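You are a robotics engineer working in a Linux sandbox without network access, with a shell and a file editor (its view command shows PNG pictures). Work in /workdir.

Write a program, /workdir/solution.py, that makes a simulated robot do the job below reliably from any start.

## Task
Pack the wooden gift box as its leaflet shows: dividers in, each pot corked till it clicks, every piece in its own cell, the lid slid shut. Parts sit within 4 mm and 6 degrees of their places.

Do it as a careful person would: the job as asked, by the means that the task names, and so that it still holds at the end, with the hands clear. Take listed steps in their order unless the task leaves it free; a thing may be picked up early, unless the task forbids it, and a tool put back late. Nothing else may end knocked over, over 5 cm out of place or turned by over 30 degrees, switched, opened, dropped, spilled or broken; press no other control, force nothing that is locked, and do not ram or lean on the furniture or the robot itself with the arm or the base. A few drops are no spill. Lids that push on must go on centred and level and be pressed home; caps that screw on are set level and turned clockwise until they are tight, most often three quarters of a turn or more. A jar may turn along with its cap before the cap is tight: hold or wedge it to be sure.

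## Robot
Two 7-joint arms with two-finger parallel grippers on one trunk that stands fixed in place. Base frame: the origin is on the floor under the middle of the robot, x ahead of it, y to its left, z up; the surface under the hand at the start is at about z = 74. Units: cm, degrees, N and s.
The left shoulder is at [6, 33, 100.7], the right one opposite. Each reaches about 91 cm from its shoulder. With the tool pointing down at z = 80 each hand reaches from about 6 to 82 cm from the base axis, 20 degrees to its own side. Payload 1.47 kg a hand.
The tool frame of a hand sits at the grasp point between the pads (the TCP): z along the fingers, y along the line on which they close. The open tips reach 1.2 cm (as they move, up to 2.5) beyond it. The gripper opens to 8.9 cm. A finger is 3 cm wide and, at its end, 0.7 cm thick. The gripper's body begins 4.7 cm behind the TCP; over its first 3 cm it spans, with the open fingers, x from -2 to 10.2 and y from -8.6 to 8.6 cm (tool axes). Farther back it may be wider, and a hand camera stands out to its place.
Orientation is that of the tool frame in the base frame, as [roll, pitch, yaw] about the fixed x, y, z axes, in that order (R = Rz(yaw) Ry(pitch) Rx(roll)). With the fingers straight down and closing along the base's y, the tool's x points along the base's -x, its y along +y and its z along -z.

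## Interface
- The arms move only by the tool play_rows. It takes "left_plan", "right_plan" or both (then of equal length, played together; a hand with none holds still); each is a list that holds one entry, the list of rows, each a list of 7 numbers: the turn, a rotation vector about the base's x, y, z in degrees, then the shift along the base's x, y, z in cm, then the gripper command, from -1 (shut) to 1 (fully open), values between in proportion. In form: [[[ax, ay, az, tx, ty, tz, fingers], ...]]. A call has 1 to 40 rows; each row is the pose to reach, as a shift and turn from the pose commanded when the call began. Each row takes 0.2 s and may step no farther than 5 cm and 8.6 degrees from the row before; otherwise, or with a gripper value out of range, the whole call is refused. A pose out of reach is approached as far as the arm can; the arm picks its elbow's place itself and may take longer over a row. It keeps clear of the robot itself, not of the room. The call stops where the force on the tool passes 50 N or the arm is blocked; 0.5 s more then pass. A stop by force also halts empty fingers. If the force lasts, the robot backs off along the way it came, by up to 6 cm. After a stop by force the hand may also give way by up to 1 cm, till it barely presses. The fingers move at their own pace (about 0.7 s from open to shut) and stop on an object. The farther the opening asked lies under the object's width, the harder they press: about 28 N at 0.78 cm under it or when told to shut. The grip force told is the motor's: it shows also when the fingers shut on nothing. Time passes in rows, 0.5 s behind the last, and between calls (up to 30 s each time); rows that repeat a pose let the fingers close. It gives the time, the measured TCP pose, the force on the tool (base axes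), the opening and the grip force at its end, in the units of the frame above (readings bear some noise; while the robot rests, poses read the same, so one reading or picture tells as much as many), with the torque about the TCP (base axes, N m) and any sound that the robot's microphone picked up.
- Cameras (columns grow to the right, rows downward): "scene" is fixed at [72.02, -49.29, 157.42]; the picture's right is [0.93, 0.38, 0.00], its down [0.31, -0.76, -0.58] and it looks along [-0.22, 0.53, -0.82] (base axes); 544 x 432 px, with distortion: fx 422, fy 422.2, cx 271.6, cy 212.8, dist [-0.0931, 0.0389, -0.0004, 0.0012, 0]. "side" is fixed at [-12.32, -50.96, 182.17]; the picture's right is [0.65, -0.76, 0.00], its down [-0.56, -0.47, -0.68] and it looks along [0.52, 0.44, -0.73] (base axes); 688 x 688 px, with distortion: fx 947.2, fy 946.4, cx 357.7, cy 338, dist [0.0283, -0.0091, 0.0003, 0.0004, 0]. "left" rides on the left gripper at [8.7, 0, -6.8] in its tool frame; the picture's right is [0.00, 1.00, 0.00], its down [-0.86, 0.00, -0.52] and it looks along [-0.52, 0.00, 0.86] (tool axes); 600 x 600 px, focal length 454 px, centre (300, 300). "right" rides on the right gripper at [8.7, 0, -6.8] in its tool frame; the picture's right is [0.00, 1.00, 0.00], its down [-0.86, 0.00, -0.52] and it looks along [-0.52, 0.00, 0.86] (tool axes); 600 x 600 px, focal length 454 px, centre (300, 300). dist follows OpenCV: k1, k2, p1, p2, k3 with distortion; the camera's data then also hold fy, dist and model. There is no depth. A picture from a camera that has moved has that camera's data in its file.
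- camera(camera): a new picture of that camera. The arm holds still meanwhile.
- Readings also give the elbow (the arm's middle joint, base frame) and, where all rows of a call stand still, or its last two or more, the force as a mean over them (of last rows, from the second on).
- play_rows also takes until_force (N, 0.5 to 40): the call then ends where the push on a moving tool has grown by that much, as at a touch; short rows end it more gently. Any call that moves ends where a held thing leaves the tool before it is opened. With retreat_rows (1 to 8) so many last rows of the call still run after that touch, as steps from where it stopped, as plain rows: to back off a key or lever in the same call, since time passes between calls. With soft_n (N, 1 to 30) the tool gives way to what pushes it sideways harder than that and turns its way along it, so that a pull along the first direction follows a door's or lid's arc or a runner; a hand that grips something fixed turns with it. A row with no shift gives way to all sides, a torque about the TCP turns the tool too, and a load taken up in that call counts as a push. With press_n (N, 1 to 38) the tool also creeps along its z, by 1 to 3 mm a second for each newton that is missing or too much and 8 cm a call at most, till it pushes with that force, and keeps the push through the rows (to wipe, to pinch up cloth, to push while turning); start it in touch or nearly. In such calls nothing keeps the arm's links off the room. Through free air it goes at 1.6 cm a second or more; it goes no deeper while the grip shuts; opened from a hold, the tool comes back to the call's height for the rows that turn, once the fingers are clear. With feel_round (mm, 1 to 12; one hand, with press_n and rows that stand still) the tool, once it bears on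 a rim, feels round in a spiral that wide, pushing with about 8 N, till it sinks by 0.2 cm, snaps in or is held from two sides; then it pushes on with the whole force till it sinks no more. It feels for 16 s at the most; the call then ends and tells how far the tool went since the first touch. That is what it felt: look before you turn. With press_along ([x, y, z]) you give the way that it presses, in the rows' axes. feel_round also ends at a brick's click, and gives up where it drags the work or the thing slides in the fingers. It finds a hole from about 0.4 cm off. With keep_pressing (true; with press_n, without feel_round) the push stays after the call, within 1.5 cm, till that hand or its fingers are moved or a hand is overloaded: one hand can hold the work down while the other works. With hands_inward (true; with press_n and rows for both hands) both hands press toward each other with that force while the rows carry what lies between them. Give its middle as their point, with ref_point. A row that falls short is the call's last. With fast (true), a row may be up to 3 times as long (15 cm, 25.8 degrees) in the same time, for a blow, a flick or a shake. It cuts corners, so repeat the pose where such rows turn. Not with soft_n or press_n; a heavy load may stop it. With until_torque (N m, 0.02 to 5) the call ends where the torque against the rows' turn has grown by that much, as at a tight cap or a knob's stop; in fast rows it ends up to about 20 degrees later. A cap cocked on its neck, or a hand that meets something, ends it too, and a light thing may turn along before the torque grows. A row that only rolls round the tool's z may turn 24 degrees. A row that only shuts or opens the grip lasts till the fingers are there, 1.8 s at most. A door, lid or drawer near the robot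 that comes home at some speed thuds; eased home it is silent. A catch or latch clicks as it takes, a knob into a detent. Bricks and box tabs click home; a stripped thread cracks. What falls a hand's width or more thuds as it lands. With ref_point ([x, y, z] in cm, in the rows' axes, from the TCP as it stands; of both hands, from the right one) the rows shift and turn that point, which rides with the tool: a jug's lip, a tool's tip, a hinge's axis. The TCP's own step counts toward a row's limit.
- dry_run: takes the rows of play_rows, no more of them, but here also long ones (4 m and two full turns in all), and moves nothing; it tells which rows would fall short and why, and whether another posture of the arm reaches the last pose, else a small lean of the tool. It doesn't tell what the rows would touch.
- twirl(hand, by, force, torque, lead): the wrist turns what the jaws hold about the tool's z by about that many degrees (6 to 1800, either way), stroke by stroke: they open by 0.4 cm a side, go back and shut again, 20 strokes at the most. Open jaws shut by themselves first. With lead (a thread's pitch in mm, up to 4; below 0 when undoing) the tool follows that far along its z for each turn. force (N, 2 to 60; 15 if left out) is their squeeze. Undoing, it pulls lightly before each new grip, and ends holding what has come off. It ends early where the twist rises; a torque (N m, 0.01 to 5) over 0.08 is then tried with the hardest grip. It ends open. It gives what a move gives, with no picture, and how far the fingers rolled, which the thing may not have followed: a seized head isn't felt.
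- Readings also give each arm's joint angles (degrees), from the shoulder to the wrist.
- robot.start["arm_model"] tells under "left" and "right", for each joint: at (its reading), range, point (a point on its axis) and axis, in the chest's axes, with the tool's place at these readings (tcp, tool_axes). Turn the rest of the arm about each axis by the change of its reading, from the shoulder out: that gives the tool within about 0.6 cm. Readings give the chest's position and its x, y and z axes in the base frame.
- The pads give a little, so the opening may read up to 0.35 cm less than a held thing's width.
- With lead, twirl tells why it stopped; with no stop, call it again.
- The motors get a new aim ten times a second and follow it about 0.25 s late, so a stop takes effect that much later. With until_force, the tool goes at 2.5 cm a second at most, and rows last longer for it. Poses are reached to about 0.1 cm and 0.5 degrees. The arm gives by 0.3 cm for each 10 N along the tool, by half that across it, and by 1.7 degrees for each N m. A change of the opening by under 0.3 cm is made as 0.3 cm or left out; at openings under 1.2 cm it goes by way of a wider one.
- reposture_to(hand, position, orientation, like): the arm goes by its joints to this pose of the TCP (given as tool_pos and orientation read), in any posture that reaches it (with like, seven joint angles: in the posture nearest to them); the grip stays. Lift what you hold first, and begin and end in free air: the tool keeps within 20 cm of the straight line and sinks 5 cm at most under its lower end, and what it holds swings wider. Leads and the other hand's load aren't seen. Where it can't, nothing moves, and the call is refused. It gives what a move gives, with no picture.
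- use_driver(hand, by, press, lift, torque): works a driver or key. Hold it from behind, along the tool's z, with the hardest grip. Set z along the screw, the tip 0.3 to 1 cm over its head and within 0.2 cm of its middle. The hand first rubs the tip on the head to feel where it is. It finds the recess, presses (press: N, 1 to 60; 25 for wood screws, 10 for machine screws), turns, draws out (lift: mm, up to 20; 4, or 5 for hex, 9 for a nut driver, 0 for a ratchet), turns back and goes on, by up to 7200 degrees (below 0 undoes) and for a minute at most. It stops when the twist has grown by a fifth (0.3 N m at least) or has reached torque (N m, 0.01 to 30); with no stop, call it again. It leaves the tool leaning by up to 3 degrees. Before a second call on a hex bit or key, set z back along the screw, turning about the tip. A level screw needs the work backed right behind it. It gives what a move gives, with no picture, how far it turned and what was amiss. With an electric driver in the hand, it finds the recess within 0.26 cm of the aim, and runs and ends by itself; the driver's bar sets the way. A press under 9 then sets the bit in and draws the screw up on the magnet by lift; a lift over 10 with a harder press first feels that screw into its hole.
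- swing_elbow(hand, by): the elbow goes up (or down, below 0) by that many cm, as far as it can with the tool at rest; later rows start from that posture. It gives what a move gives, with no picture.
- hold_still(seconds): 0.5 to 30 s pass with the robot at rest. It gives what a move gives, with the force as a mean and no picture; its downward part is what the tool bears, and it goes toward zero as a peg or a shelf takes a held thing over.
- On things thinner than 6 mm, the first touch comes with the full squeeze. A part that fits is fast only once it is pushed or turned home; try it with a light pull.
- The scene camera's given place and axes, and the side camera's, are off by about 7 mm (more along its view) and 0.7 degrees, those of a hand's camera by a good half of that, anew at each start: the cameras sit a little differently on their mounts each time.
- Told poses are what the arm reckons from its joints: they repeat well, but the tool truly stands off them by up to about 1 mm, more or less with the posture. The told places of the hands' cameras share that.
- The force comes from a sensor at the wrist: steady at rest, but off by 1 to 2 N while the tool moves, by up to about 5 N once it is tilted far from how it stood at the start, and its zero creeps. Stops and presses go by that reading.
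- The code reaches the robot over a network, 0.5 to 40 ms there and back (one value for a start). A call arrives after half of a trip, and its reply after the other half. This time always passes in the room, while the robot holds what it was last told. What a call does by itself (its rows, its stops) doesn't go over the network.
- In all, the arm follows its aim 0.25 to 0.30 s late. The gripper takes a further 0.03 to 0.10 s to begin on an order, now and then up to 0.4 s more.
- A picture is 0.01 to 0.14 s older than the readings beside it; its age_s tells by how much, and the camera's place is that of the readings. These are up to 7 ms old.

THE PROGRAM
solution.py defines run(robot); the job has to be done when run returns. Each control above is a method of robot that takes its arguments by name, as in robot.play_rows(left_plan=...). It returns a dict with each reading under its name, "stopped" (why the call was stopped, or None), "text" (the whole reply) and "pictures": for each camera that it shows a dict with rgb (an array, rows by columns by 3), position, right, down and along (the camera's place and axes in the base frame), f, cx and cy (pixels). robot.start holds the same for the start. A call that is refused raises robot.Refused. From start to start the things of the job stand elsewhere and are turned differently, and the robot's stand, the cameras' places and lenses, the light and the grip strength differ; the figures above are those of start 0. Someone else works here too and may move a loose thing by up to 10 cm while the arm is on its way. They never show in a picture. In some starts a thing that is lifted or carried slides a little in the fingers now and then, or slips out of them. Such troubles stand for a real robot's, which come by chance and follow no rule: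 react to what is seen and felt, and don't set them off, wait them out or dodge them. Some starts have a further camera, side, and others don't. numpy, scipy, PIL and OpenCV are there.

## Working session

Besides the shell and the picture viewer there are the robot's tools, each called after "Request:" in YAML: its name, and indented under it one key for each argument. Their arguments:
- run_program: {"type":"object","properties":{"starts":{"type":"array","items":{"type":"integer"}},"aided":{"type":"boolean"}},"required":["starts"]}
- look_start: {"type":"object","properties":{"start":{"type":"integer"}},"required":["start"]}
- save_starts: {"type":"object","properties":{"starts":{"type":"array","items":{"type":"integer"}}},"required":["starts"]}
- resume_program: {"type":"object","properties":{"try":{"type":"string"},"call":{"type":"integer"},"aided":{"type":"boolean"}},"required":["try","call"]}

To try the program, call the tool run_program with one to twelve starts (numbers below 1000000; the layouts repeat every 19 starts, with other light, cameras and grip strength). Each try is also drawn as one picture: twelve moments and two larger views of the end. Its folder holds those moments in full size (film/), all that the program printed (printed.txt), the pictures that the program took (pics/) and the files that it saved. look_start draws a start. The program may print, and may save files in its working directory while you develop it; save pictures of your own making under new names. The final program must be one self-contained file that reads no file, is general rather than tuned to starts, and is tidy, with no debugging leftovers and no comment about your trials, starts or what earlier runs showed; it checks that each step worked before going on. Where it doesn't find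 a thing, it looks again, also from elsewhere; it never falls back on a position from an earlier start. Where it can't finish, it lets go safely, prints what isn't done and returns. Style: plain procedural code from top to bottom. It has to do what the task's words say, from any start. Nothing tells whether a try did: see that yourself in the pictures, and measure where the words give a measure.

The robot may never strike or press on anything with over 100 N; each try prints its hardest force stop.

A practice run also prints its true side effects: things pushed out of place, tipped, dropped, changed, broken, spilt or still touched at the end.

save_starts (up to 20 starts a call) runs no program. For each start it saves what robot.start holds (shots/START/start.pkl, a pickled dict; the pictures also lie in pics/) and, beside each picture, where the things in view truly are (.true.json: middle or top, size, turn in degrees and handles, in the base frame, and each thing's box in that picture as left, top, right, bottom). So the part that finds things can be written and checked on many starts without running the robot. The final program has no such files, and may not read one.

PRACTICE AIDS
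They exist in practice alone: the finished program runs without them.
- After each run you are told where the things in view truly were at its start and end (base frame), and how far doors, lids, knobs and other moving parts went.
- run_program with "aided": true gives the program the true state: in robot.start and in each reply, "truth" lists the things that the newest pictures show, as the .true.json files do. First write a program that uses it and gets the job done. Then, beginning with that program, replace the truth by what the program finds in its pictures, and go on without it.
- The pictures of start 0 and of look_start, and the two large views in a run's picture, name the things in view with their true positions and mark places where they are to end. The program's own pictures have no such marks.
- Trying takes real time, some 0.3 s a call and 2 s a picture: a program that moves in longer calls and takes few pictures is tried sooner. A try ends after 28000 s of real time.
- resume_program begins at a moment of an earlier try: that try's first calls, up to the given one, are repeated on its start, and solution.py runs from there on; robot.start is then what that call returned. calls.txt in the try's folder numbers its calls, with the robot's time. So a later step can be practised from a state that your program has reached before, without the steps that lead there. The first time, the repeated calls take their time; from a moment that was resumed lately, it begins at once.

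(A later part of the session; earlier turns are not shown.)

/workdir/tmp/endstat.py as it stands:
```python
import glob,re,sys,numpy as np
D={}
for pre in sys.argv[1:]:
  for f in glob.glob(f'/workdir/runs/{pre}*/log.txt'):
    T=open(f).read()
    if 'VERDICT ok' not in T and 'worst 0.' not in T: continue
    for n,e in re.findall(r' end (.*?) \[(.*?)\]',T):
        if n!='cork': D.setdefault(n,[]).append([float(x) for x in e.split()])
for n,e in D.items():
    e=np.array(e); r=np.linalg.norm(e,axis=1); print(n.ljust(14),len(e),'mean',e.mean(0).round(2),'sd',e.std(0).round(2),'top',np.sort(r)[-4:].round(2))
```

Request:
run_program:
  starts: [108,109,110,111,112,113,114,115,116,117,118]
  aided: true

```text
start 108: the program ran to its end; ended at 1124 s after 613 calls; force stops 0; side effects: none; picture: runs/020_start108/film.png
truly, at the start (base frame, cm): gift box middle [66.6, -5.3, 77.7], turned -102.0 degrees; long divider middle [66.5, 14.1, 76.1], turned 0.0 degrees; short divider middle [66.5, 10.5, 76.1], turned 0.0 degrees; short divider middle [66.5, 6.9, 76.1], turned 0.0 degrees; red pot middle [47.6, 5.4, 76.2], turned -105.0 degrees; green pot middle [45.1, 15.5, 76.2], turned -154.0 degrees; purple pot middle [55.0, -26.7, 76.2], turned -57.0 degrees; yellow pot middle [55.1, -34.9, 76.2], turned -115.0 degrees; brass burner middle [51.5, -6.1, 76.8], turned 65.0 degrees; match holder middle [47.6, -19.5, 76.8], turned -26.0 degrees; sliding lid middle [70.0, -34.9, 75.0], turned 0.0 degrees; cork middle [64.8, -21.9, 75.0], turned -87.0 degrees; cork middle [47.7, -33.9, 75.0], turned -71.0 degrees; cork middle [54.2, -13.7, 75.0], turned -173.0 degrees; cork middle [49.3, -41.3, 75.0], turned -172.0 degrees; mould half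 middle [47.3, -55.0, 76.3], turned -90.0 degrees
truly, at the end (base frame, cm): gift box middle [58.3, -5.4, 77.7], turned -103.0 degrees; long divider middle [58.3, -5.4, 76.3], turned -103.0 degrees; short divider middle [58.9, -2.8, 76.3], turned -13.0 degrees; short divider middle [57.8, -7.9, 76.3], turned -13.0 degrees; red pot middle [62.0, -0.8, 76.8], turned -90.0 degrees; green pot middle [59.6, -11.1, 76.8], turned -157.0 degrees; purple pot middle [54.5, -10.0, 76.8], turned -2.0 degrees; yellow pot middle [56.9, 0.4, 76.8], turned -17.0 degrees; brass burner middle [55.7, -4.8, 77.4], turned 82.0 degrees; match holder middle [61.0, -6.0, 77.4], turned 22.0 degrees; sliding lid middle [58.2, -5.6, 81.6], turned -103.0 degrees; cork middle [59.6, -11.1, 79.4], turned -39.0 degrees; cork middle [56.9, 0.4, 79.4], turned 6.0 degrees; cork middle [62.0, -0.8, 79.4], turned -128.0 degrees; cork middle [54.5, -10.0, 79.4], turned 52.0 degrees; mould half middle [47.3, -55.0, 76.3], turned -90.0 degrees
truly, parts that move: mailer right inner wall turns from 90 (shut) to 0 (open) degrees: 0 at the start, 0 to 0 on the way, 0 at the end
Looking again: the yellow pot is not where it was.
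Looking again: the yellow pot is not where it was put.
The box is packed and shut.
VERDICT ok worst 0.13

start 109: the program ran to its end; ended at 714 s after 399 calls; force stops 0; side effects: none; picture: runs/020_start109/film.png
truly, at the start (base frame, cm): gift box middle [64.5, 9.3, 77.7], turned -63.0 degrees; long divider middle [61.5, 29.1, 76.1], turned 0.0 degrees; short divider middle [61.5, 25.5, 76.1], turned 0.0 degrees; short divider middle [61.5, 21.9, 76.1], turned 0.0 degrees; red pot middle [48.4, 18.5, 76.2], turned -120.0 degrees; green pot middle [42.3, 29.4, 76.2], turned -119.0 degrees; purple pot middle [50.4, 0.1, 76.2], turned 116.0 degrees; yellow pot middle [42.3, -7.6, 76.2], turned -14.0 degrees; brass burner middle [39.8, -24.3, 76.8], turned 19.0 degrees; match holder middle [52.0, -18.7, 76.8], turned -20.0 degrees; sliding lid middle [67.0, -20.4, 75.0], turned -68.0 degrees; cork middle [53.9, -10.4, 75.0], turned -81.0 degrees; cork middle [51.8, -27.6, 75.0], turned -82.0 degrees; cork middle [46.5, -26.6, 75.0], turned 136.0 degrees; cork middle [49.9, 8.4, 75.0], turned 142.0 degrees; mould half middle [42.3, -40.0, 76.3], turned -90.0 degrees
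truly, at the end (base frame, cm): gift box middle [62.0, 8.5, 77.7], turned -75.0 degrees; long divider middle [62.0, 8.5, 76.3], turned -75.0 degrees; short divider middle [61.4, 11.1, 76.3], turned 15.0 degrees; red pot middle [63.3, 14.4, 76.8], turned 167.0 degrees; green pot middle [65.8, 4.0, 76.8], turned 159.0 degrees; brass burner middle [59.6, 7.9, 77.4], turned 94.0 degrees; match holder middle [64.4, 9.2, 77.4], turned -65.0 degrees; sliding lid middle [62.0, 8.3, 81.6], turned -75.0 degrees; cork middle [65.8, 4.0, 79.4], turned -122.0 degrees; cork middle [60.9, 2.8, 79.4], turned -119.0 degrees; cork middle [63.3, 14.4, 79.4], turned 130.0 degrees; mould half middle [42.3, -40.0, 76.3], turned -90.0 degrees; mailer right front ear middle [41.2, 55.5, 74.1], turned to -0.0 degrees (shut 90.0, open 0.0); filling plate middle [42.0, -62.0, 74.5], turned -90.0 degrees; mould half middle [48.8, -40.0, 76.3], turned -90.0 degrees; mailer right inner wall middle [48.5, 49.8, 74.1], turned to 0.0 degrees (shut 90.0, open 0.0)
truly, parts that move: mailer right front ear turns from 90 (shut) to 0 (open) degrees: -0 at the start, -0 to -0 on the way, -0 at the end; mailer right inner wall turns from 90 (shut) to 0 (open) degrees: 0 at the start, 0 to 0 on the way, 0 at the end
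The box is packed and shut.
VERDICT ok worst 0.18

start 110: the program ran to its end; ended at 744 s after 421 calls; force stops 0; side effects: none; picture: runs/020_start110/film.png
truly, at the start (base frame, cm): gift box middle [63.4, 2.1, 77.7], turned -98.0 degrees; long divider middle [61.5, 24.1, 76.1], turned 0.0 degrees; short divider middle [61.5, 20.5, 76.1], turned 0.0 degrees; short divider middle [61.5, 16.9, 76.1], turned 0.0 degrees; red pot middle [43.6, 8.4, 76.2], turned 60.0 degrees; green pot middle [40.3, 16.2, 76.2], turned -154.0 degrees; purple pot middle [47.4, 17.4, 76.2], turned 97.0 degrees; yellow pot middle [51.8, 9.8, 76.2], turned -75.0 degrees; brass burner middle [45.8, -28.9, 76.8], turned 21.0 degrees; match holder middle [44.3, -13.4, 76.8], turned -60.0 degrees; sliding lid middle [66.2, -25.9, 75.0], turned 40.0 degrees; cork middle [40.7, -1.3, 75.0], turned 94.0 degrees; cork middle [39.5, -23.2, 75.0], turned 19.0 degrees; cork middle [51.6, 1.8, 75.0], turned 154.0 degrees; cork middle [49.5, -6.0, 75.0], turned 141.0 degrees; mould half middle [42.3, -45.0, 76.3], turned -90.0 degrees
truly, at the end (base frame, cm): gift box middle [63.7, 2.7, 77.7], turned -98.0 degrees; long divider middle [63.7, 2.7, 76.3], turned 82.0 degrees; short divider middle [64.1, 5.3, 76.3], turned -8.0 degrees; short divider middle [63.4, 0.1, 76.3], turned -8.0 degrees; red pot middle [67.1, 7.6, 76.8], turned 134.0 degrees; green pot middle [65.6, -2.9, 76.8], turned -152.0 degrees; purple pot middle [60.4, -2.2, 76.8], turned -180.0 degrees; yellow pot middle [61.7, 8.4, 76.8], turned -12.0 degrees; brass burner middle [61.2, 3.1, 77.4], turned 84.0 degrees; match holder middle [66.3, 2.3, 77.4], turned -118.0 degrees; sliding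 lid middle [63.7, 2.5, 81.6], turned -98.0 degrees; cork middle [67.1, 7.6, 79.4], turned -161.0 degrees; cork middle [60.4, -2.2, 79.4], turned 102.0 degrees; cork middle [65.6, -2.9, 79.4], turned -43.0 degrees; cork middle [61.7, 8.4, 79.4], turned -71.0 degrees; mould half middle [42.3, -45.0, 76.3], turned -90.0 degrees
truly, parts that move: mailer right front ear turns from 90 (shut) to 0 (open) degrees: -0 at the start, -0 to -0 on the way, -0 at the end
Looking again: the cork 2 is not where it was.
The box is packed and shut.
VERDICT ok worst 0.14

start 111: the program ran to its end; ended at 843 s after 459 calls; force stops 0; side effects: none; picture: runs/020_start111/film.png
truly, at the start (base frame, cm): gift box middle [65.0, 4.4, 77.7], turned -126.0 degrees; long divider middle [66.5, 24.1, 76.1], turned 0.0 degrees; short divider middle [66.5, 20.5, 76.1], turned 0.0 degrees; short divider middle [66.5, 16.9, 76.1], turned 0.0 degrees; red pot middle [49.6, 14.1, 76.2], turned -107.0 degrees; green pot middle [53.3, 26.4, 76.2], turned -62.0 degrees; purple pot middle [43.3, 29.7, 76.2], turned -130.0 degrees; yellow pot middle [50.1, 0.1, 76.2], turned 47.0 degrees; brass burner middle [52.4, -11.3, 76.8], turned -80.0 degrees; match holder middle [52.0, -22.7, 76.8], turned -11.0 degrees; sliding lid middle [70.6, -26.6, 75.0], turned 149.0 degrees; cork middle [51.2, -34.6, 75.0], turned 19.0 degrees; cork middle [41.6, -8.4, 75.0], turned -169.0 degrees; cork middle [49.3, 7.1, 75.0], turned -141.0 degrees; cork middle [45.0, -15.2, 75.0], turned -160.0 degrees; sandal packet middle [53.5, 35.5, 75.1], turned -87.0 degrees
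truly, at the end (base frame, cm): gift box middle [60.7, 0.5, 77.7], turned -126.0 degrees; long divider middle [60.7, 0.5, 76.3], turned -126.0 degrees; short divider middle [62.3, 2.6, 76.3], turned -36.0 degrees; short divider middle [59.1, -1.7, 76.3], turned -36.0 degrees; red pot middle [65.8, 3.2, 76.8], turned -53.0 degrees; green pot middle [59.6, -5.3, 76.8], turned -15.0 degrees; purple pot middle [55.3, -2.2, 76.8], turned -89.0 degrees; brass burner middle [58.6, 1.9, 77.4], turned 3.0 degrees; match holder middle [62.9, -1.2, 77.4], turned -64.0 degrees; sliding lid middle [60.5, 0.3, 81.6], turned -126.0 degrees; cork middle [55.3, -2.2, 79.4], turned 10.0 degrees; cork middle [59.6, -5.3, 79.4], turned -173.0 degrees; cork middle [65.8, 3.2, 79.4], turned 63.0 degrees; cork middle [61.7, 6.3, 79.4], turned 172.0 degrees; mould half middle [47.3, -45.0, 76.3], turned -90.0 degrees; mailer right front ear middle [46.2, 50.5, 74.1], turned to -0.0 degrees (shut 90.0, open 0.0)
truly, parts that move: mailer right front ear turns from 90 (shut) to 0 (open) degrees: -0 at the start, -0 to -0 on the way, -0 at the end
Looking again: the match holder is not where it was.
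The box is packed and shut.
VERDICT ok worst 0.16

start 112: the program ran to its end; ended at 668 s after 374 calls; force stops 0; side effects: none; picture: runs/020_start112/film.png
truly, at the start (base frame, cm): gift box middle [55.5, 13.3, 77.7], turned 82.0 degrees; long divider middle [56.5, 34.1, 76.1], turned 0.0 degrees; short divider middle [56.5, 30.5, 76.1], turned 0.0 degrees; short divider middle [56.5, 26.9, 76.1], turned 0.0 degrees; red pot middle [44.1, 33.5, 76.2], turned -107.0 degrees; green pot middle [67.2, 24.8, 76.2], turned -88.0 degrees; purple pot middle [34.5, 28.5, 76.2], turned -92.0 degrees; yellow pot middle [42.4, 17.3, 76.2], turned 0.0 degrees; brass burner middle [42.9, -24.4, 76.8], turned -163.0 degrees; match holder middle [35.0, -6.1, 76.8], turned 113.0 degrees; sliding lid middle [57.9, -10.1, 75.0], turned -121.0 degrees; cork middle [39.2, 4.7, 75.0], turned 80.0 degrees; cork middle [43.1, -15.5, 75.0], turned 63.0 degrees; cork middle [33.2, 8.4, 75.0], turned 20.0 degrees; cork middle [44.7, -0.5, 75.0], turned -51.0 degrees; pin tamper middle [57.5, -31.0, 77.5], turned 0.0 degrees
truly, at the end (base frame, cm): gift box middle [55.4, 13.0, 77.7], turned 82.0 degrees; long divider middle [55.5, 13.0, 76.3], turned 82.0 degrees; short divider middle [55.1, 10.4, 76.3], turned -8.0 degrees; short divider middle [55.8, 15.6, 76.3], turned -8.0 degrees; red pot middle [52.0, 8.1, 76.8], turned -47.0 degrees; green pot middle [53.5, 18.6, 76.8], turned -98.0 degrees; purple pot middle [58.9, 17.7, 76.8], turned -21.0 degrees; yellow pot middle [57.3, 7.4, 76.8], turned 83.0 degrees; brass burner middle [58.1, 12.5, 77.4], turned -51.0 degrees; match holder middle [52.9, 13.3, 77.4], turned -125.0 degrees; sliding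 lid middle [55.4, 13.2, 81.6], turned 82.0 degrees; cork middle [57.3, 7.4, 79.4], turned -168.0 degrees; cork middle [58.9, 17.7, 79.4], turned -178.0 degrees; cork middle [52.0, 8.1, 79.4], turned 19.0 degrees; cork middle [53.5, 18.6, 79.4], turned 59.0 degrees; filling plate middle [37.0, -57.0, 74.5], turned -90.0 degrees
The box is packed and shut.
VERDICT ok worst 0.23

start 113: the program ran to its end; ended at 770 s after 427 calls; force stops 0; side effects: none; picture: runs/020_start113/film.png
truly, at the start (base frame, cm): gift box middle [61.4, 17.5, 77.7], turned 2.0 degrees; long divider middle [61.5, 34.1, 76.1], turned 0.0 degrees; short divider middle [61.5, 30.5, 76.1], turned 0.0 degrees; short divider middle [61.5, 26.9, 76.1], turned 0.0 degrees; red pot middle [54.9, 5.5, 76.2], turned 51.0 degrees; green pot middle [48.3, 32.1, 76.2], turned 50.0 degrees; purple pot middle [44.4, 21.8, 76.2], turned -165.0 degrees; yellow pot middle [47.2, 11.1, 76.2], turned 55.0 degrees; brass burner middle [49.3, -5.7, 76.8], turned 7.0 degrees; match holder middle [71.0, 3.8, 76.8], turned -78.0 degrees; sliding lid middle [62.7, -15.8, 75.0], turned 10.0 degrees; cork middle [47.3, -22.6, 75.0], turned 24.0 degrees; cork middle [62.2, 4.0, 75.0], turned -111.0 degrees; cork middle [41.1, -20.8, 75.0], turned -56.0 degrees; cork middle [43.1, -4.0, 75.0], turned -35.0 degrees; sandal packet middle [48.5, 45.5, 75.1], turned -87.0 degrees
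truly, at the end (base frame, cm): gift box middle [60.1, 12.1, 77.7], turned 61.0 degrees; long divider middle [60.1, 12.1, 76.3], turned 61.0 degrees; short divider middle [58.8, 9.8, 76.3], turned 150.0 degrees; short divider middle [61.3, 14.4, 76.3], turned 151.0 degrees; red pot middle [55.2, 9.1, 76.8], turned 113.0 degrees; green pot middle [60.2, 18.1, 76.8], turned 98.0 degrees; purple pot middle [64.8, 15.5, 76.8], turned -102.0 degrees; yellow pot middle [59.7, 6.3, 76.8], turned 34.0 degrees; brass burner middle [62.5, 10.7, 77.4], turned 97.0 degrees; match holder middle [57.9, 13.3, 77.4], turned -17.0 degrees; sliding lid middle [60.2, 12.3, 81.6], turned 61.0 degrees; cork middle [64.8, 15.5, 79.4], turned 134.0 degrees; cork middle [55.2, 9.1, 79.4], turned -79.0 degrees; cork middle [59.7, 6.3, 79.4], turned -56.0 degrees; cork middle [60.2, 18.1, 79.4], turned -38.0 degrees; filling plate middle [42.0, -57.0, 74.5], turned -90.0 degrees
The box is packed and shut.
VERDICT ok worst 0.35

start 114: the program ran to its end; ended at 669 s after 384 calls; force stops 0; side effects: none; picture: runs/020_start114/film.png
truly, at the start (base frame, cm): gift box middle [65.6, 8.0, 77.7], turned -81.0 degrees; long divider middle [61.5, 34.1, 76.1], turned 0.0 degrees; short divider middle [61.5, 30.5, 76.1], turned 0.0 degrees; short divider middle [61.5, 26.9, 76.1], turned 0.0 degrees; red pot middle [41.0, 29.0, 76.2], turned -111.0 degrees; green pot middle [40.1, 39.1, 76.2], turned 76.0 degrees; purple pot middle [48.8, 5.8, 76.2], turned -20.0 degrees; yellow pot middle [71.2, 23.2, 76.2], turned -39.0 degrees; brass burner middle [47.3, 19.6, 76.8], turned 104.0 degrees; match holder middle [49.2, -9.2, 76.8], turned -80.0 degrees;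 sliding lid middle [64.7, -15.7, 75.0], turned -63.0 degrees; cork middle [36.3, 10.9, 75.0], turned 9.0 degrees; cork middle [52.6, -3.3, 75.0], turned -170.0 degrees; cork middle [47.7, -15.2, 75.0], turned 53.0 degrees; cork middle [37.2, -3.3, 75.0], turned 59.0 degrees; sandal packet middle [48.5, 45.5, 75.1], turned -87.0 degrees
truly, at the end (base frame, cm): gift box middle [62.2, 8.3, 77.7], turned -81.0 degrees; long divider middle [62.2, 8.2, 76.3], turned -81.0 degrees; short divider middle [61.8, 10.9, 76.3], turned 9.0 degrees; short divider middle [62.6, 5.6, 76.3], turned 9.0 degrees; red pot middle [63.9, 13.8, 76.8], turned -22.0 degrees; green pot middle [65.5, 3.3, 76.8], turned 147.0 degrees; purple pot middle [60.5, 2.6, 76.8], turned -103.0 degrees; yellow pot middle [58.7, 13.1, 76.8], turned 47.0 degrees; brass burner middle [59.6, 7.8, 77.4], turned 23.0 degrees; match holder middle [64.7, 8.6, 77.4], turned -132.0 degrees; sliding lid middle [62.2, 8.0, 81.6], turned -81.0 degrees; cork middle [63.9, 13.8, 79.4], turned 107.0 degrees; cork middle [58.7, 13.1, 79.4], turned -33.0 degrees; cork middle [60.5, 2.6, 79.4], turned 0.0 degrees; cork middle [65.5, 3.3, 79.4], turned 89.0 degrees; filling plate middle [42.0, -57.0, 74.5], turned -90.0 degrees
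truly, parts that move: mailer right front ear turns from 90 (shut) to 0 (open) degrees: -0 at the start, -0 to -0 on the way, -0 at the end
The box is packed and shut.
VERDICT ok worst 0.23

start 115: the program ran to its end; ended at 786 s after 433 calls; force stops 0; side effects: none; picture: runs/020_start115/film.png
truly, at the start (base frame, cm): gift box middle [61.1, 7.9, 77.7], turned 29.0 degrees; long divider middle [56.5, 29.1, 76.1], turned 0.0 degrees; short divider middle [56.5, 25.5, 76.1], turned 0.0 degrees; short divider middle [56.5, 21.9, 76.1], turned 0.0 degrees; red pot middle [40.6, 5.8, 76.2], turned -132.0 degrees; green pot middle [42.5, 26.6, 76.2], turned 169.0 degrees; purple pot middle [43.5, 16.2, 76.2], turned -122.0 degrees; yellow pot middle [45.0, -2.9, 76.2], turned -174.0 degrees; brass burner middle [50.1, -29.3, 76.8], turned -87.0 degrees; match holder middle [41.5, -11.9, 76.8], turned -5.0 degrees; sliding lid middle [56.5, -15.3, 75.0], turned -90.0 degrees; cork middle [68.3, -5.6, 75.0], turned 169.0 degrees; cork middle [33.7, 2.3, 75.0], turned 146.0 degrees; cork middle [44.7, -20.5, 75.0], turned 86.0 degrees; cork middle [34.3, -19.3, 75.0], turned -36.0 degrees; sandal packet middle [43.5, 40.5, 75.1], turned -87.0 degrees
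truly, at the end (base frame, cm): gift box middle [60.0, 8.0, 77.7], turned 65.0 degrees; long divider middle [60.0, 8.0, 76.3], turned 65.0 degrees; short divider middle [58.9, 5.6, 76.3], turned -25.0 degrees; short divider middle [61.1, 10.4, 76.3], turned -25.0 degrees; green pot middle [59.8, 14.0, 76.8], turned -136.0 degrees; purple pot middle [64.6, 11.8, 76.8], turned -57.0 degrees; yellow pot middle [60.0, 2.1, 76.8], turned -79.0 degrees; brass burner middle [62.5, 6.9, 77.4], turned -43.0 degrees; match holder middle [57.7, 9.1, 77.4], turned 99.0 degrees; sliding lid middle [60.1, 8.2, 81.6], turned 65.0 degrees; cork middle [64.6, 11.8, 79.4], turned -5.0 degrees; cork middle [55.3, 4.5, 79.4], turned 60.0 degrees; cork middle [60.0, 2.1, 79.4], turned -179.0 degrees; cork middle [59.8, 14.0, 79.4], turned -63.0 degrees; mould half middle [37.3, -40.0, 76.3], turned -90.0 degrees; mailer right front ear middle [36.2, 55.5, 74.1], turned to -0.0 degrees (shut 90.0, open 0.0)
truly, parts that move: mailer right front ear turns from 90 (shut) to 0 (open) degrees: -0 at the start, -0 to -0 on the way, -0 at the end
Looking again: the cork 3 is not where it was.
The box is packed and shut.
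VERDICT ok worst 0.19

start 116: the program ran to its end; ended at 757 s after 419 calls; force stops 0; side effects: none; picture: runs/020_start116/film.png
truly, at the start (base frame, cm): gift box middle [62.4, 15.6, 77.7], turned 101.0 degrees; long divider middle [56.5, 34.1, 76.1], turned 0.0 degrees; short divider middle [56.5, 30.5, 76.1], turned 0.0 degrees; short divider middle [56.5, 26.9, 76.1], turned 0.0 degrees; red pot middle [37.6, -15.0, 76.2], turned -11.0 degrees; green pot middle [39.7, 2.6, 76.2], turned 88.0 degrees; purple pot middle [39.6, 32.9, 76.2], turned -41.0 degrees; yellow pot middle [39.3, 11.5, 76.2], turned 13.0 degrees; brass burner middle [45.0, -8.2, 76.8], turned -61.0 degrees; match holder middle [48.4, 7.9, 76.8], turned -59.0 degrees; sliding lid middle [59.5, -13.4, 75.0], turned -104.0 degrees; cork middle [45.9, -21.2, 75.0], turned -180.0 degrees; cork middle [45.2, 23.4, 75.0], turned 119.0 degrees; cork middle [51.5, 0.5, 75.0], turned -107.0 degrees; cork middle [37.4, -25.7, 75.0], turned 30.0 degrees; sandal packet middle [43.5, 45.5, 75.1], turned -87.0 degrees
truly, at the end (base frame, cm): gift box middle [57.1, 13.0, 77.7], turned 103.0 degrees; long divider middle [57.1, 13.0, 76.3], turned 103.0 degrees; short divider middle [57.7, 10.4, 76.3], turned -167.0 degrees; short divider middle [56.5, 15.5, 76.3], turned -167.0 degrees; red pot middle [55.6, 7.3, 76.8], turned 51.0 degrees; green pot middle [53.2, 17.7, 76.8], turned 37.0 degrees; purple pot middle [58.6, 18.7, 76.8], turned -130.0 degrees; yellow pot middle [60.9, 8.5, 76.8], turned -64.0 degrees; brass burner middle [59.6, 13.5, 77.4], turned -108.0 degrees; match holder middle [54.5, 12.4, 77.4], turned -56.0 degrees; sliding lid middle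 [57.0, 13.2, 81.6], turned 103.0 degrees; cork middle [55.6, 7.3, 79.4], turned -116.0 degrees; cork middle [60.9, 8.5, 79.4], turned -158.0 degrees; cork middle [53.2, 17.7, 79.4], turned -157.0 degrees; cork middle [58.6, 18.7, 79.4], turned -49.0 degrees; filling plate middle [37.0, -57.0, 74.5], turned -90.0 degrees
truly, parts that move: mailer right front ear turns from 90 (shut) to 0 (open) degrees: -0 at the start, -0 to -0 on the way, -0 at the end
Looking again: the box is not where it was.
The box is packed and shut.
VERDICT ok worst 0.18

start 117: the program ran to its end; ended at 791 s after 427 calls; force stops 0; side effects: none; picture: runs/020_start117/film.png
truly, at the start (base frame, cm): gift box middle [70.1, 2.8, 77.7], turned -90.0 degrees; long divider middle [66.5, 24.1, 76.1], turned 0.0 degrees; short divider middle [66.5, 20.5, 76.1], turned 0.0 degrees; short divider middle [66.5, 16.9, 76.1], turned 0.0 degrees; red pot middle [45.9, 7.3, 76.2], turned -47.0 degrees; green pot middle [48.1, 24.2, 76.2], turned -93.0 degrees; purple pot middle [53.6, 13.2, 76.2], turned 1.0 degrees; yellow pot middle [52.9, -22.7, 76.2], turned 176.0 degrees; brass burner middle [45.6, 15.8, 76.8], turned -33.0 degrees; match holder middle [45.2, -27.2, 76.8], turned -111.0 degrees; sliding lid middle [72.7, -25.0, 75.0], turned 82.0 degrees; cork middle [58.1, -5.6, 75.0], turned -116.0 degrees; cork middle [56.7, -28.6, 75.0], turned -167.0 degrees; cork middle [69.8, -10.9, 75.0], turned -4.0 degrees; cork middle [58.2, 7.5, 75.0], turned 145.0 degrees; sandal packet middle [53.5, 35.5, 75.1], turned -87.0 degrees
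truly, at the end (base frame, cm): gift box middle [62.6, 2.4, 77.7], turned -102.0 degrees; long divider middle [62.5, 2.4, 76.3], turned -102.0 degrees; short divider middle [63.1, 5.0, 76.3], turned -12.0 degrees; short divider middle [62.0, -0.2, 76.3], turned -12.0 degrees; red pot middle [66.2, 7.0, 76.8], turned 30.0 degrees; green pot middle [63.7, -3.2, 76.8], turned -11.0 degrees; purple pot middle [58.8, -2.2, 76.8], turned 20.0 degrees; yellow pot middle [61.0, 8.2, 76.8], turned -137.0 degrees; brass burner middle [60.2, 2.9, 77.4], turned 45.0 degrees; match holder middle [65.2, 1.9, 77.4], turned -53.0 degrees; sliding lid middle [62.5, 2.1, 81.6], turned -102.0 degrees; cork middle [63.7, -3.2, 79.4], turned -4.0 degrees; cork middle [61.0, 8.2, 79.4], turned -110.0 degrees; cork middle [58.8, -2.2, 79.4], turned 43.0 degrees; cork middle [66.2, 7.0, 79.4], turned 52.0 degrees; mould half middle [47.3, -45.0, 76.3], turned -90.0 degrees
truly, parts that move: mailer right outer wall turns from 90 (shut) to 0 (open) degrees: -0 at the start, -0 to -0 on the way, -0 at the end
The box is packed and shut.
VERDICT BAD green pot [-0.05 -0.41 -0.  ] tilt 0; cork [-0.05 -0.41  0.  ] tilt 0 (2) worst 0.41

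start 118: the program ran to its end; ended at 769 s after 416 calls; force stops 0; side effects: none; picture: runs/020_start118/film.png
truly, at the start (base frame, cm): gift box middle [63.5, -7.5, 77.7], turned 90.0 degrees; long divider middle [61.5, 14.1, 76.1], turned 0.0 degrees; short divider middle [61.5, 10.5, 76.1], turned 0.0 degrees; short divider middle [61.5, 6.9, 76.1], turned 0.0 degrees; red pot middle [44.4, -11.8, 76.2], turned -19.0 degrees; green pot middle [45.0, 15.8, 76.2], turned 137.0 degrees; purple pot middle [40.3, 5.8, 76.2], turned -17.0 degrees; yellow pot middle [41.0, -22.7, 76.2], turned 175.0 degrees; brass burner middle [51.0, -21.0, 76.8], turned 97.0 degrees; match holder middle [52.6, -30.2, 76.8], turned -51.0 degrees; sliding lid middle [69.3, -29.0, 75.0], turned -87.0 degrees; cork middle [56.1, -45.0, 75.0], turned -64.0 degrees; cork middle [39.9, -31.1, 75.0], turned 60.0 degrees; cork middle [51.5, -37.6, 75.0], turned -171.0 degrees; cork middle [54.0, -13.1, 75.0], turned -101.0 degrees; mould half middle [42.3, -55.0, 76.3], turned -90.0 degrees
truly, at the end (base frame, cm): gift box middle [58.2, -6.6, 77.7], turned 89.0 degrees; long divider middle [58.2, -6.6, 76.3], turned 89.0 degrees; short divider middle [58.2, -4.0, 76.3], turned -1.0 degrees; green pot middle [55.5, -1.4, 76.8], turned 148.0 degrees; purple pot middle [60.7, -1.4, 76.8], turned 13.0 degrees; brass burner middle [60.9, -6.6, 77.4], turned 156.0 degrees; match holder middle [55.6, -6.6, 77.4], turned 18.0 degrees; sliding lid middle [58.1, -6.4, 81.6], turned 89.0 degrees; cork middle [60.7, -1.4, 79.4], turned 27.0 degrees; cork middle [55.3, -11.9, 79.4], turned 133.0 degrees; cork middle [60.6, -11.9, 79.4], turned -91.0 degrees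; cork middle [55.5, -1.4, 79.4], turned -51.0 degrees; mould half middle [42.3, -55.0, 76.3], turned -90.0 degrees; mailer front wall middle [41.0, 51.0, 74.1], turned to 0.0 degrees (shut 90.0, open 0.0); mailer right front ear middle [41.2, 40.5, 74.1], turned to -0.0 degrees (shut 90.0, open 0.0); mailer left front ear middle [41.2, 61.5, 74.1], turned to -0.0 degrees (shut 90.0, open 0.0)
truly, parts that move: mailer front wall turns from 90 (shut) to 0 (open) degrees: 0 at the start, 0 to 0 on the way, 0 at the end; mailer right front ear turns from 90 (shut) to 0 (open) degrees: -0 at the start, -0 to -0 on the way, -0 at the end; mailer left front ear turns from 90 (shut) to 0 (open) degrees: -0 at the start, -0 to -0 on the way, -0 at the end
The box is packed and shut.
VERDICT ok worst 0.25
```

```bash
cd /workdir; sed -i "s/if 'VERDICT ok' not in T: continue/if 'VERDICT ok' not in T and 'worst 0.' not in T: continue/" tmp/endstat.py; python3 tmp/endstat.py 020; grep -E "TROUBLE|TUMBLED|fit \['yellow|take .* yellow|resting_pose|set_down" runs/020_start108/log.txt | sed 's/  */ /g' | cut -c1-150 | head -30; n=$(grep -n "fit_piece green" runs/020_start117/log.txt | cut -d: -f1); sed -n "$n,$((n+45))p" runs/020_start117/log.txt | grep -E "fit \[|HELD|feel|until_force': 5|play . 1 " | sed 's/  */ /g' | cut -c1-150
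```

```text
long divider   11 mean [ 0.01 -0.02  0.  ] sd [0.03 0.04 0.  ] top [0.  0.1 0.1 0.1]
short divider  22 mean [-0.01  0.02  0.  ] sd [0.04 0.04 0.  ] top [0.09 0.09 0.09 0.13]
sliding lid    11 mean [ 0.03 -0.   -0.05] sd [0.04 0.05 0.  ] top [0.1  0.11 0.12 0.13]
brass burner   11 mean [-0.    0.03  0.  ] sd [0.07 0.11 0.  ] top [0.15 0.16 0.18 0.2 ]
match holder   11 mean [-0.   -0.04  0.  ] sd [0.05 0.1  0.  ] top [0.14 0.15 0.16 0.16]
red pot        11 mean [0.06 0.03 0.  ] sd [0.1  0.11 0.  ] top [0.17 0.17 0.19 0.35]
green pot      11 mean [ 0.01 -0.04  0.  ] sd [0.08 0.16 0.  ] top [0.18 0.21 0.23 0.41]
yellow pot     11 mean [-0.01  0.02  0.  ] sd [0.04 0.11 0.  ] top [0.14 0.16 0.17 0.19]
purple pot     11 mean [-0.02  0.02  0.  ] sd [0.07 0.13 0.  ] top [0.14 0.2  0.23 0.25]
 109.1 set_down left [44.80 -6.40 74.00 y0.0 t0.0]
 137.0 set_down right [54.40 -20.80 74.00 y0.0 t0.0]
 446.9 fit ['yellow pot'] ([55.13 -34.93 74.00 y0.0 t0.0] 0.03) moved [0. 0.02 0.09 0. ] err [-0.07 -0.03 -5.9 ] 122.0
 446.9 TROUBLE the yellow pot is not where it was
 504.6 TUMBLED at [ 56.4 -41.6 74.8] score 0.76 tilt 50 c [ 55.39 -41.28 77.01] true yellow pot 0 err [-0.91 0.82 0.81]
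 527.3 TUMBLED at [ 49.2 -41.2 76. ] score 0.81 tilt 45 c [ 49.01 -41.06 75.48] true cork 0 err [-0.29 0.24 0.48]
 538.8 set_down right [44.80 -25.60 74.00 y-225.4 t0.0]
 560.4 resting_pose yellow pot right [-1.25 -0.33 3.20 y-165.0 t60.0] 4.40 0 -> [67.20 -24.00 74.00 y63.4 t0.0]
 560.4 take right yellow pot [-1.25 -0.33 3.20 y-165.0 t60.0] 4.40
 574.5 set_down right [67.20 -24.00 74.00 y63.4 t0.0]
 605.7 TUMBLED at [ 67.2 -24. 76.2] score 0.14 tilt 177 c [ 69.25 -21.54 78.36] true yellow pot 0 err [-0.45 -1.94 2.16]
 605.7 TROUBLE the yellow pot is not where it was put
 660.2 TUMBLED at [ 68.8 -20. 74.8] score 0.91 tilt 0 c [ 69.71 -19.71 76.26] true yellow pot 0 err [ 0.01 -0.11 0.06]
 660.2 resting_pose cork 4 right [-0.91 0.00 2.97 y-180.0 t15.0] 2.74 0 -> [48.00 -30.40 74.00 y-31.5 t0.0]
 677.6 set_down right [48.00 -30.40 74.00 y-31.5 t0.0]
 705.7 TUMBLED at [ 48. -30.4 75.39] score 0.76 tilt 93 c [ 47.39 -30.19 75.35] true cork 94 err [ 0.09 -0.09 -0.05]
 705.7 resting_pose cork 4 right [-1.60 0.00 -0.18 y0.0 t75.0] 2.74 0 -> None
 705.7 resting_pose cork 4 right [-1.60 0.00 -0.18 y-180.0 t75.0] 2.74 0 -> None
 705.7 resting_pose cork 4 left [-1.71 0.00 2.72 y-180.0 t60.0] 2.74 0 -> [56.00 8.00 74.00 y-96.6 t0.0]
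 725.7 set_down left [56.00 8.00 74.00 y-96.6 t0.0]
 758.0 TUMBLED at [56. 8. 75.39] score 0.95 tilt 2 c [56.04 7.92 74.93] true cork 0 err [ 0.04 -0.08 -0.07]
 784.7 fit ['yellow pot'] ([69.68 -19.71 74.00 y-183.9 t0.0] 0.89) moved [ 0. -0.03 0. 0. ] err [-0.02 -0.11 0. ] -175.9
 794.1 fit ['yellow corked'] ([69.63 -19.70 74.00 y-183.9 t0.0] 0.81) moved [ 0. -0.05 0. 0. ] err [ 0.03 -0. 0.72] -175.9
 955.3 take right yellow pot [-0.00 0.00 6.98 y0.0 t0.0] 2.74
 962.0 fit ['yellow corked'] ([69.74 -19.79 74.00 y-183.9 t0.0] 0.69) moved [ 0. 0.11 -0.09 0. ] err [ 0.14 -0.09 0.72] -175.9
 965.0 fit ['yellow corked'] ([69.78 -19.79 74.00 y-183.9 t0.0] 0.58) moved [0. 0.05 0. 0. ] err [ 0.18 -0.09 0.72] -175.9
1020.8 set_down right [62.40 -35.20 74.00 y0.0 t0.0]
 535.4 . 290 play l 1 [65.85 6.64 87.81 y-191.8 t0.3] w 4.72 F [0.5, -0.1, -0.1] M [-0.01, 0.08, -0.02] j [-3, 2, 11] 
 536.2 . 291 play l 1 [65.84 6.68 90.86 y-191.8 t0.4] w 4.72 F [0.7, -0.1, -0.1] M [-0.01, 0.1, -0.01] j [-3, 2, 11] 
 542.3 fit ['green corked'] ([48.27 24.24 74.00 y0.0 t0.0] 0.72) moved [ 0. 0.17 -0.1 0. ] err [-0.03 -0.06 0.72] 92.0
 545.4 feel left [48.27 24.24 80.98 y90.0 t0.0] -> 0.04
 545.4 fit ['green corked'] ([48.23 24.23 74.00 y0.0 t0.0] 0.66) moved [ 0. -0.04 -0.01 0. ] err [-0.07 -0.07 0.72] 92.0
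 546.6 . 298 play l 1 [48.33 24.31 80.98 y-269.9 t0.1] w 2.76 F [0.4, -0.3, 0.2] M [0.03, 0.11, -0.01] j [0, 0, -79] 
 551.6 HELD green pot [-0.06 -0.06 0.73] tilt 0 yaw -92.2
 551.6 fit ['box'] ([62.17 2.17 74.00 y-101.8 t0.0] 0.89) moved [0.12 0.03 0.15 0. ] err [-0.03 -0.03 0.04] 0.2
 558.1 . 302 play l 24 {'until_force': 5} [63.57 -3.53 83.43 y-191.7 t0.1] w 2.76 F [0.6, -0.3, -0.5] M [0.01, 0.08, 0.0] j [0, 0, 21] 
 560.0 . 303 play l 7 {'until_force': 5} [63.63 -3.54 82.26 y-191.7 t0.4] w 2.76 F [0.9, -0.5, 0.5] M [0.02, 0.07, 0.0] j [0, 0, 20] stopped in row 7 
 560.0 feel left [63.61 -3.54 81.43 y-191.8 t0.1] 5 0.30 -> 0.83
 561.0 . 304 play l 1 [63.61 -3.55 82.23 y-191.7 t0.3] w 3.2 F [0.6, -0.3, 0.3] M [0.03, 0.08, -0.01] j [0, 0, 20] 
 563.4 . 306 play l 1 [63.63 -3.55 87.81 y-191.7 t0.3] w 4.72 F [0.5, -0.1, 0.2] M [0.01, 0.07, -0.01] j [0, 0, 20] 
 565.0 . 307 play l 1 [63.60 -3.54 90.81 y-191.7 t0.3] w 4.72 F [0.5, -0.1, 0.0] M [0.0, 0.07, -0.02] j [0, 0, 21] 
 571.9 fit ['burner'] ([45.53 15.89 74.00 y0.0 t0.0] 0.71) moved [ 0. -0.06 0.12 0. ] err [-0.07 0.09 0. ] 33.0
 575.5 feel left [45.53 15.89 79.73 y90.0 t0.0] -> 0.03
```

```bash
cd /workdir && ls src runs | tail -40 && wc -l src/*.py
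```

```text
015_start8
015_start9
016_start0
016_start12
016_start13
016_start16
016_start17
016_start5
017_start13
018_start100
018_start101
018_start102
018_start103
018_start104
018_start105
018_start106
018_start107
019_start107
020_start108
020_start109
020_start110
020_start111
020_start112
020_start113
020_start114
020_start115
020_start116
020_start117
020_start118

src:
a_head.py
b_shapes.py
c_see.py
d_arm.py
e_world.py
f_hand.py
g_box.py
h_job.py
x_dev.py
    75 src/a_head.py
   103 src/b_shapes.py
   382 src/c_see.py
   166 src/d_arm.py
   425 src/e_world.py
   388 src/f_hand.py
   129 src/g_box.py
   283 src/h_job.py
   101 src/x_dev.py
  2052 total
```

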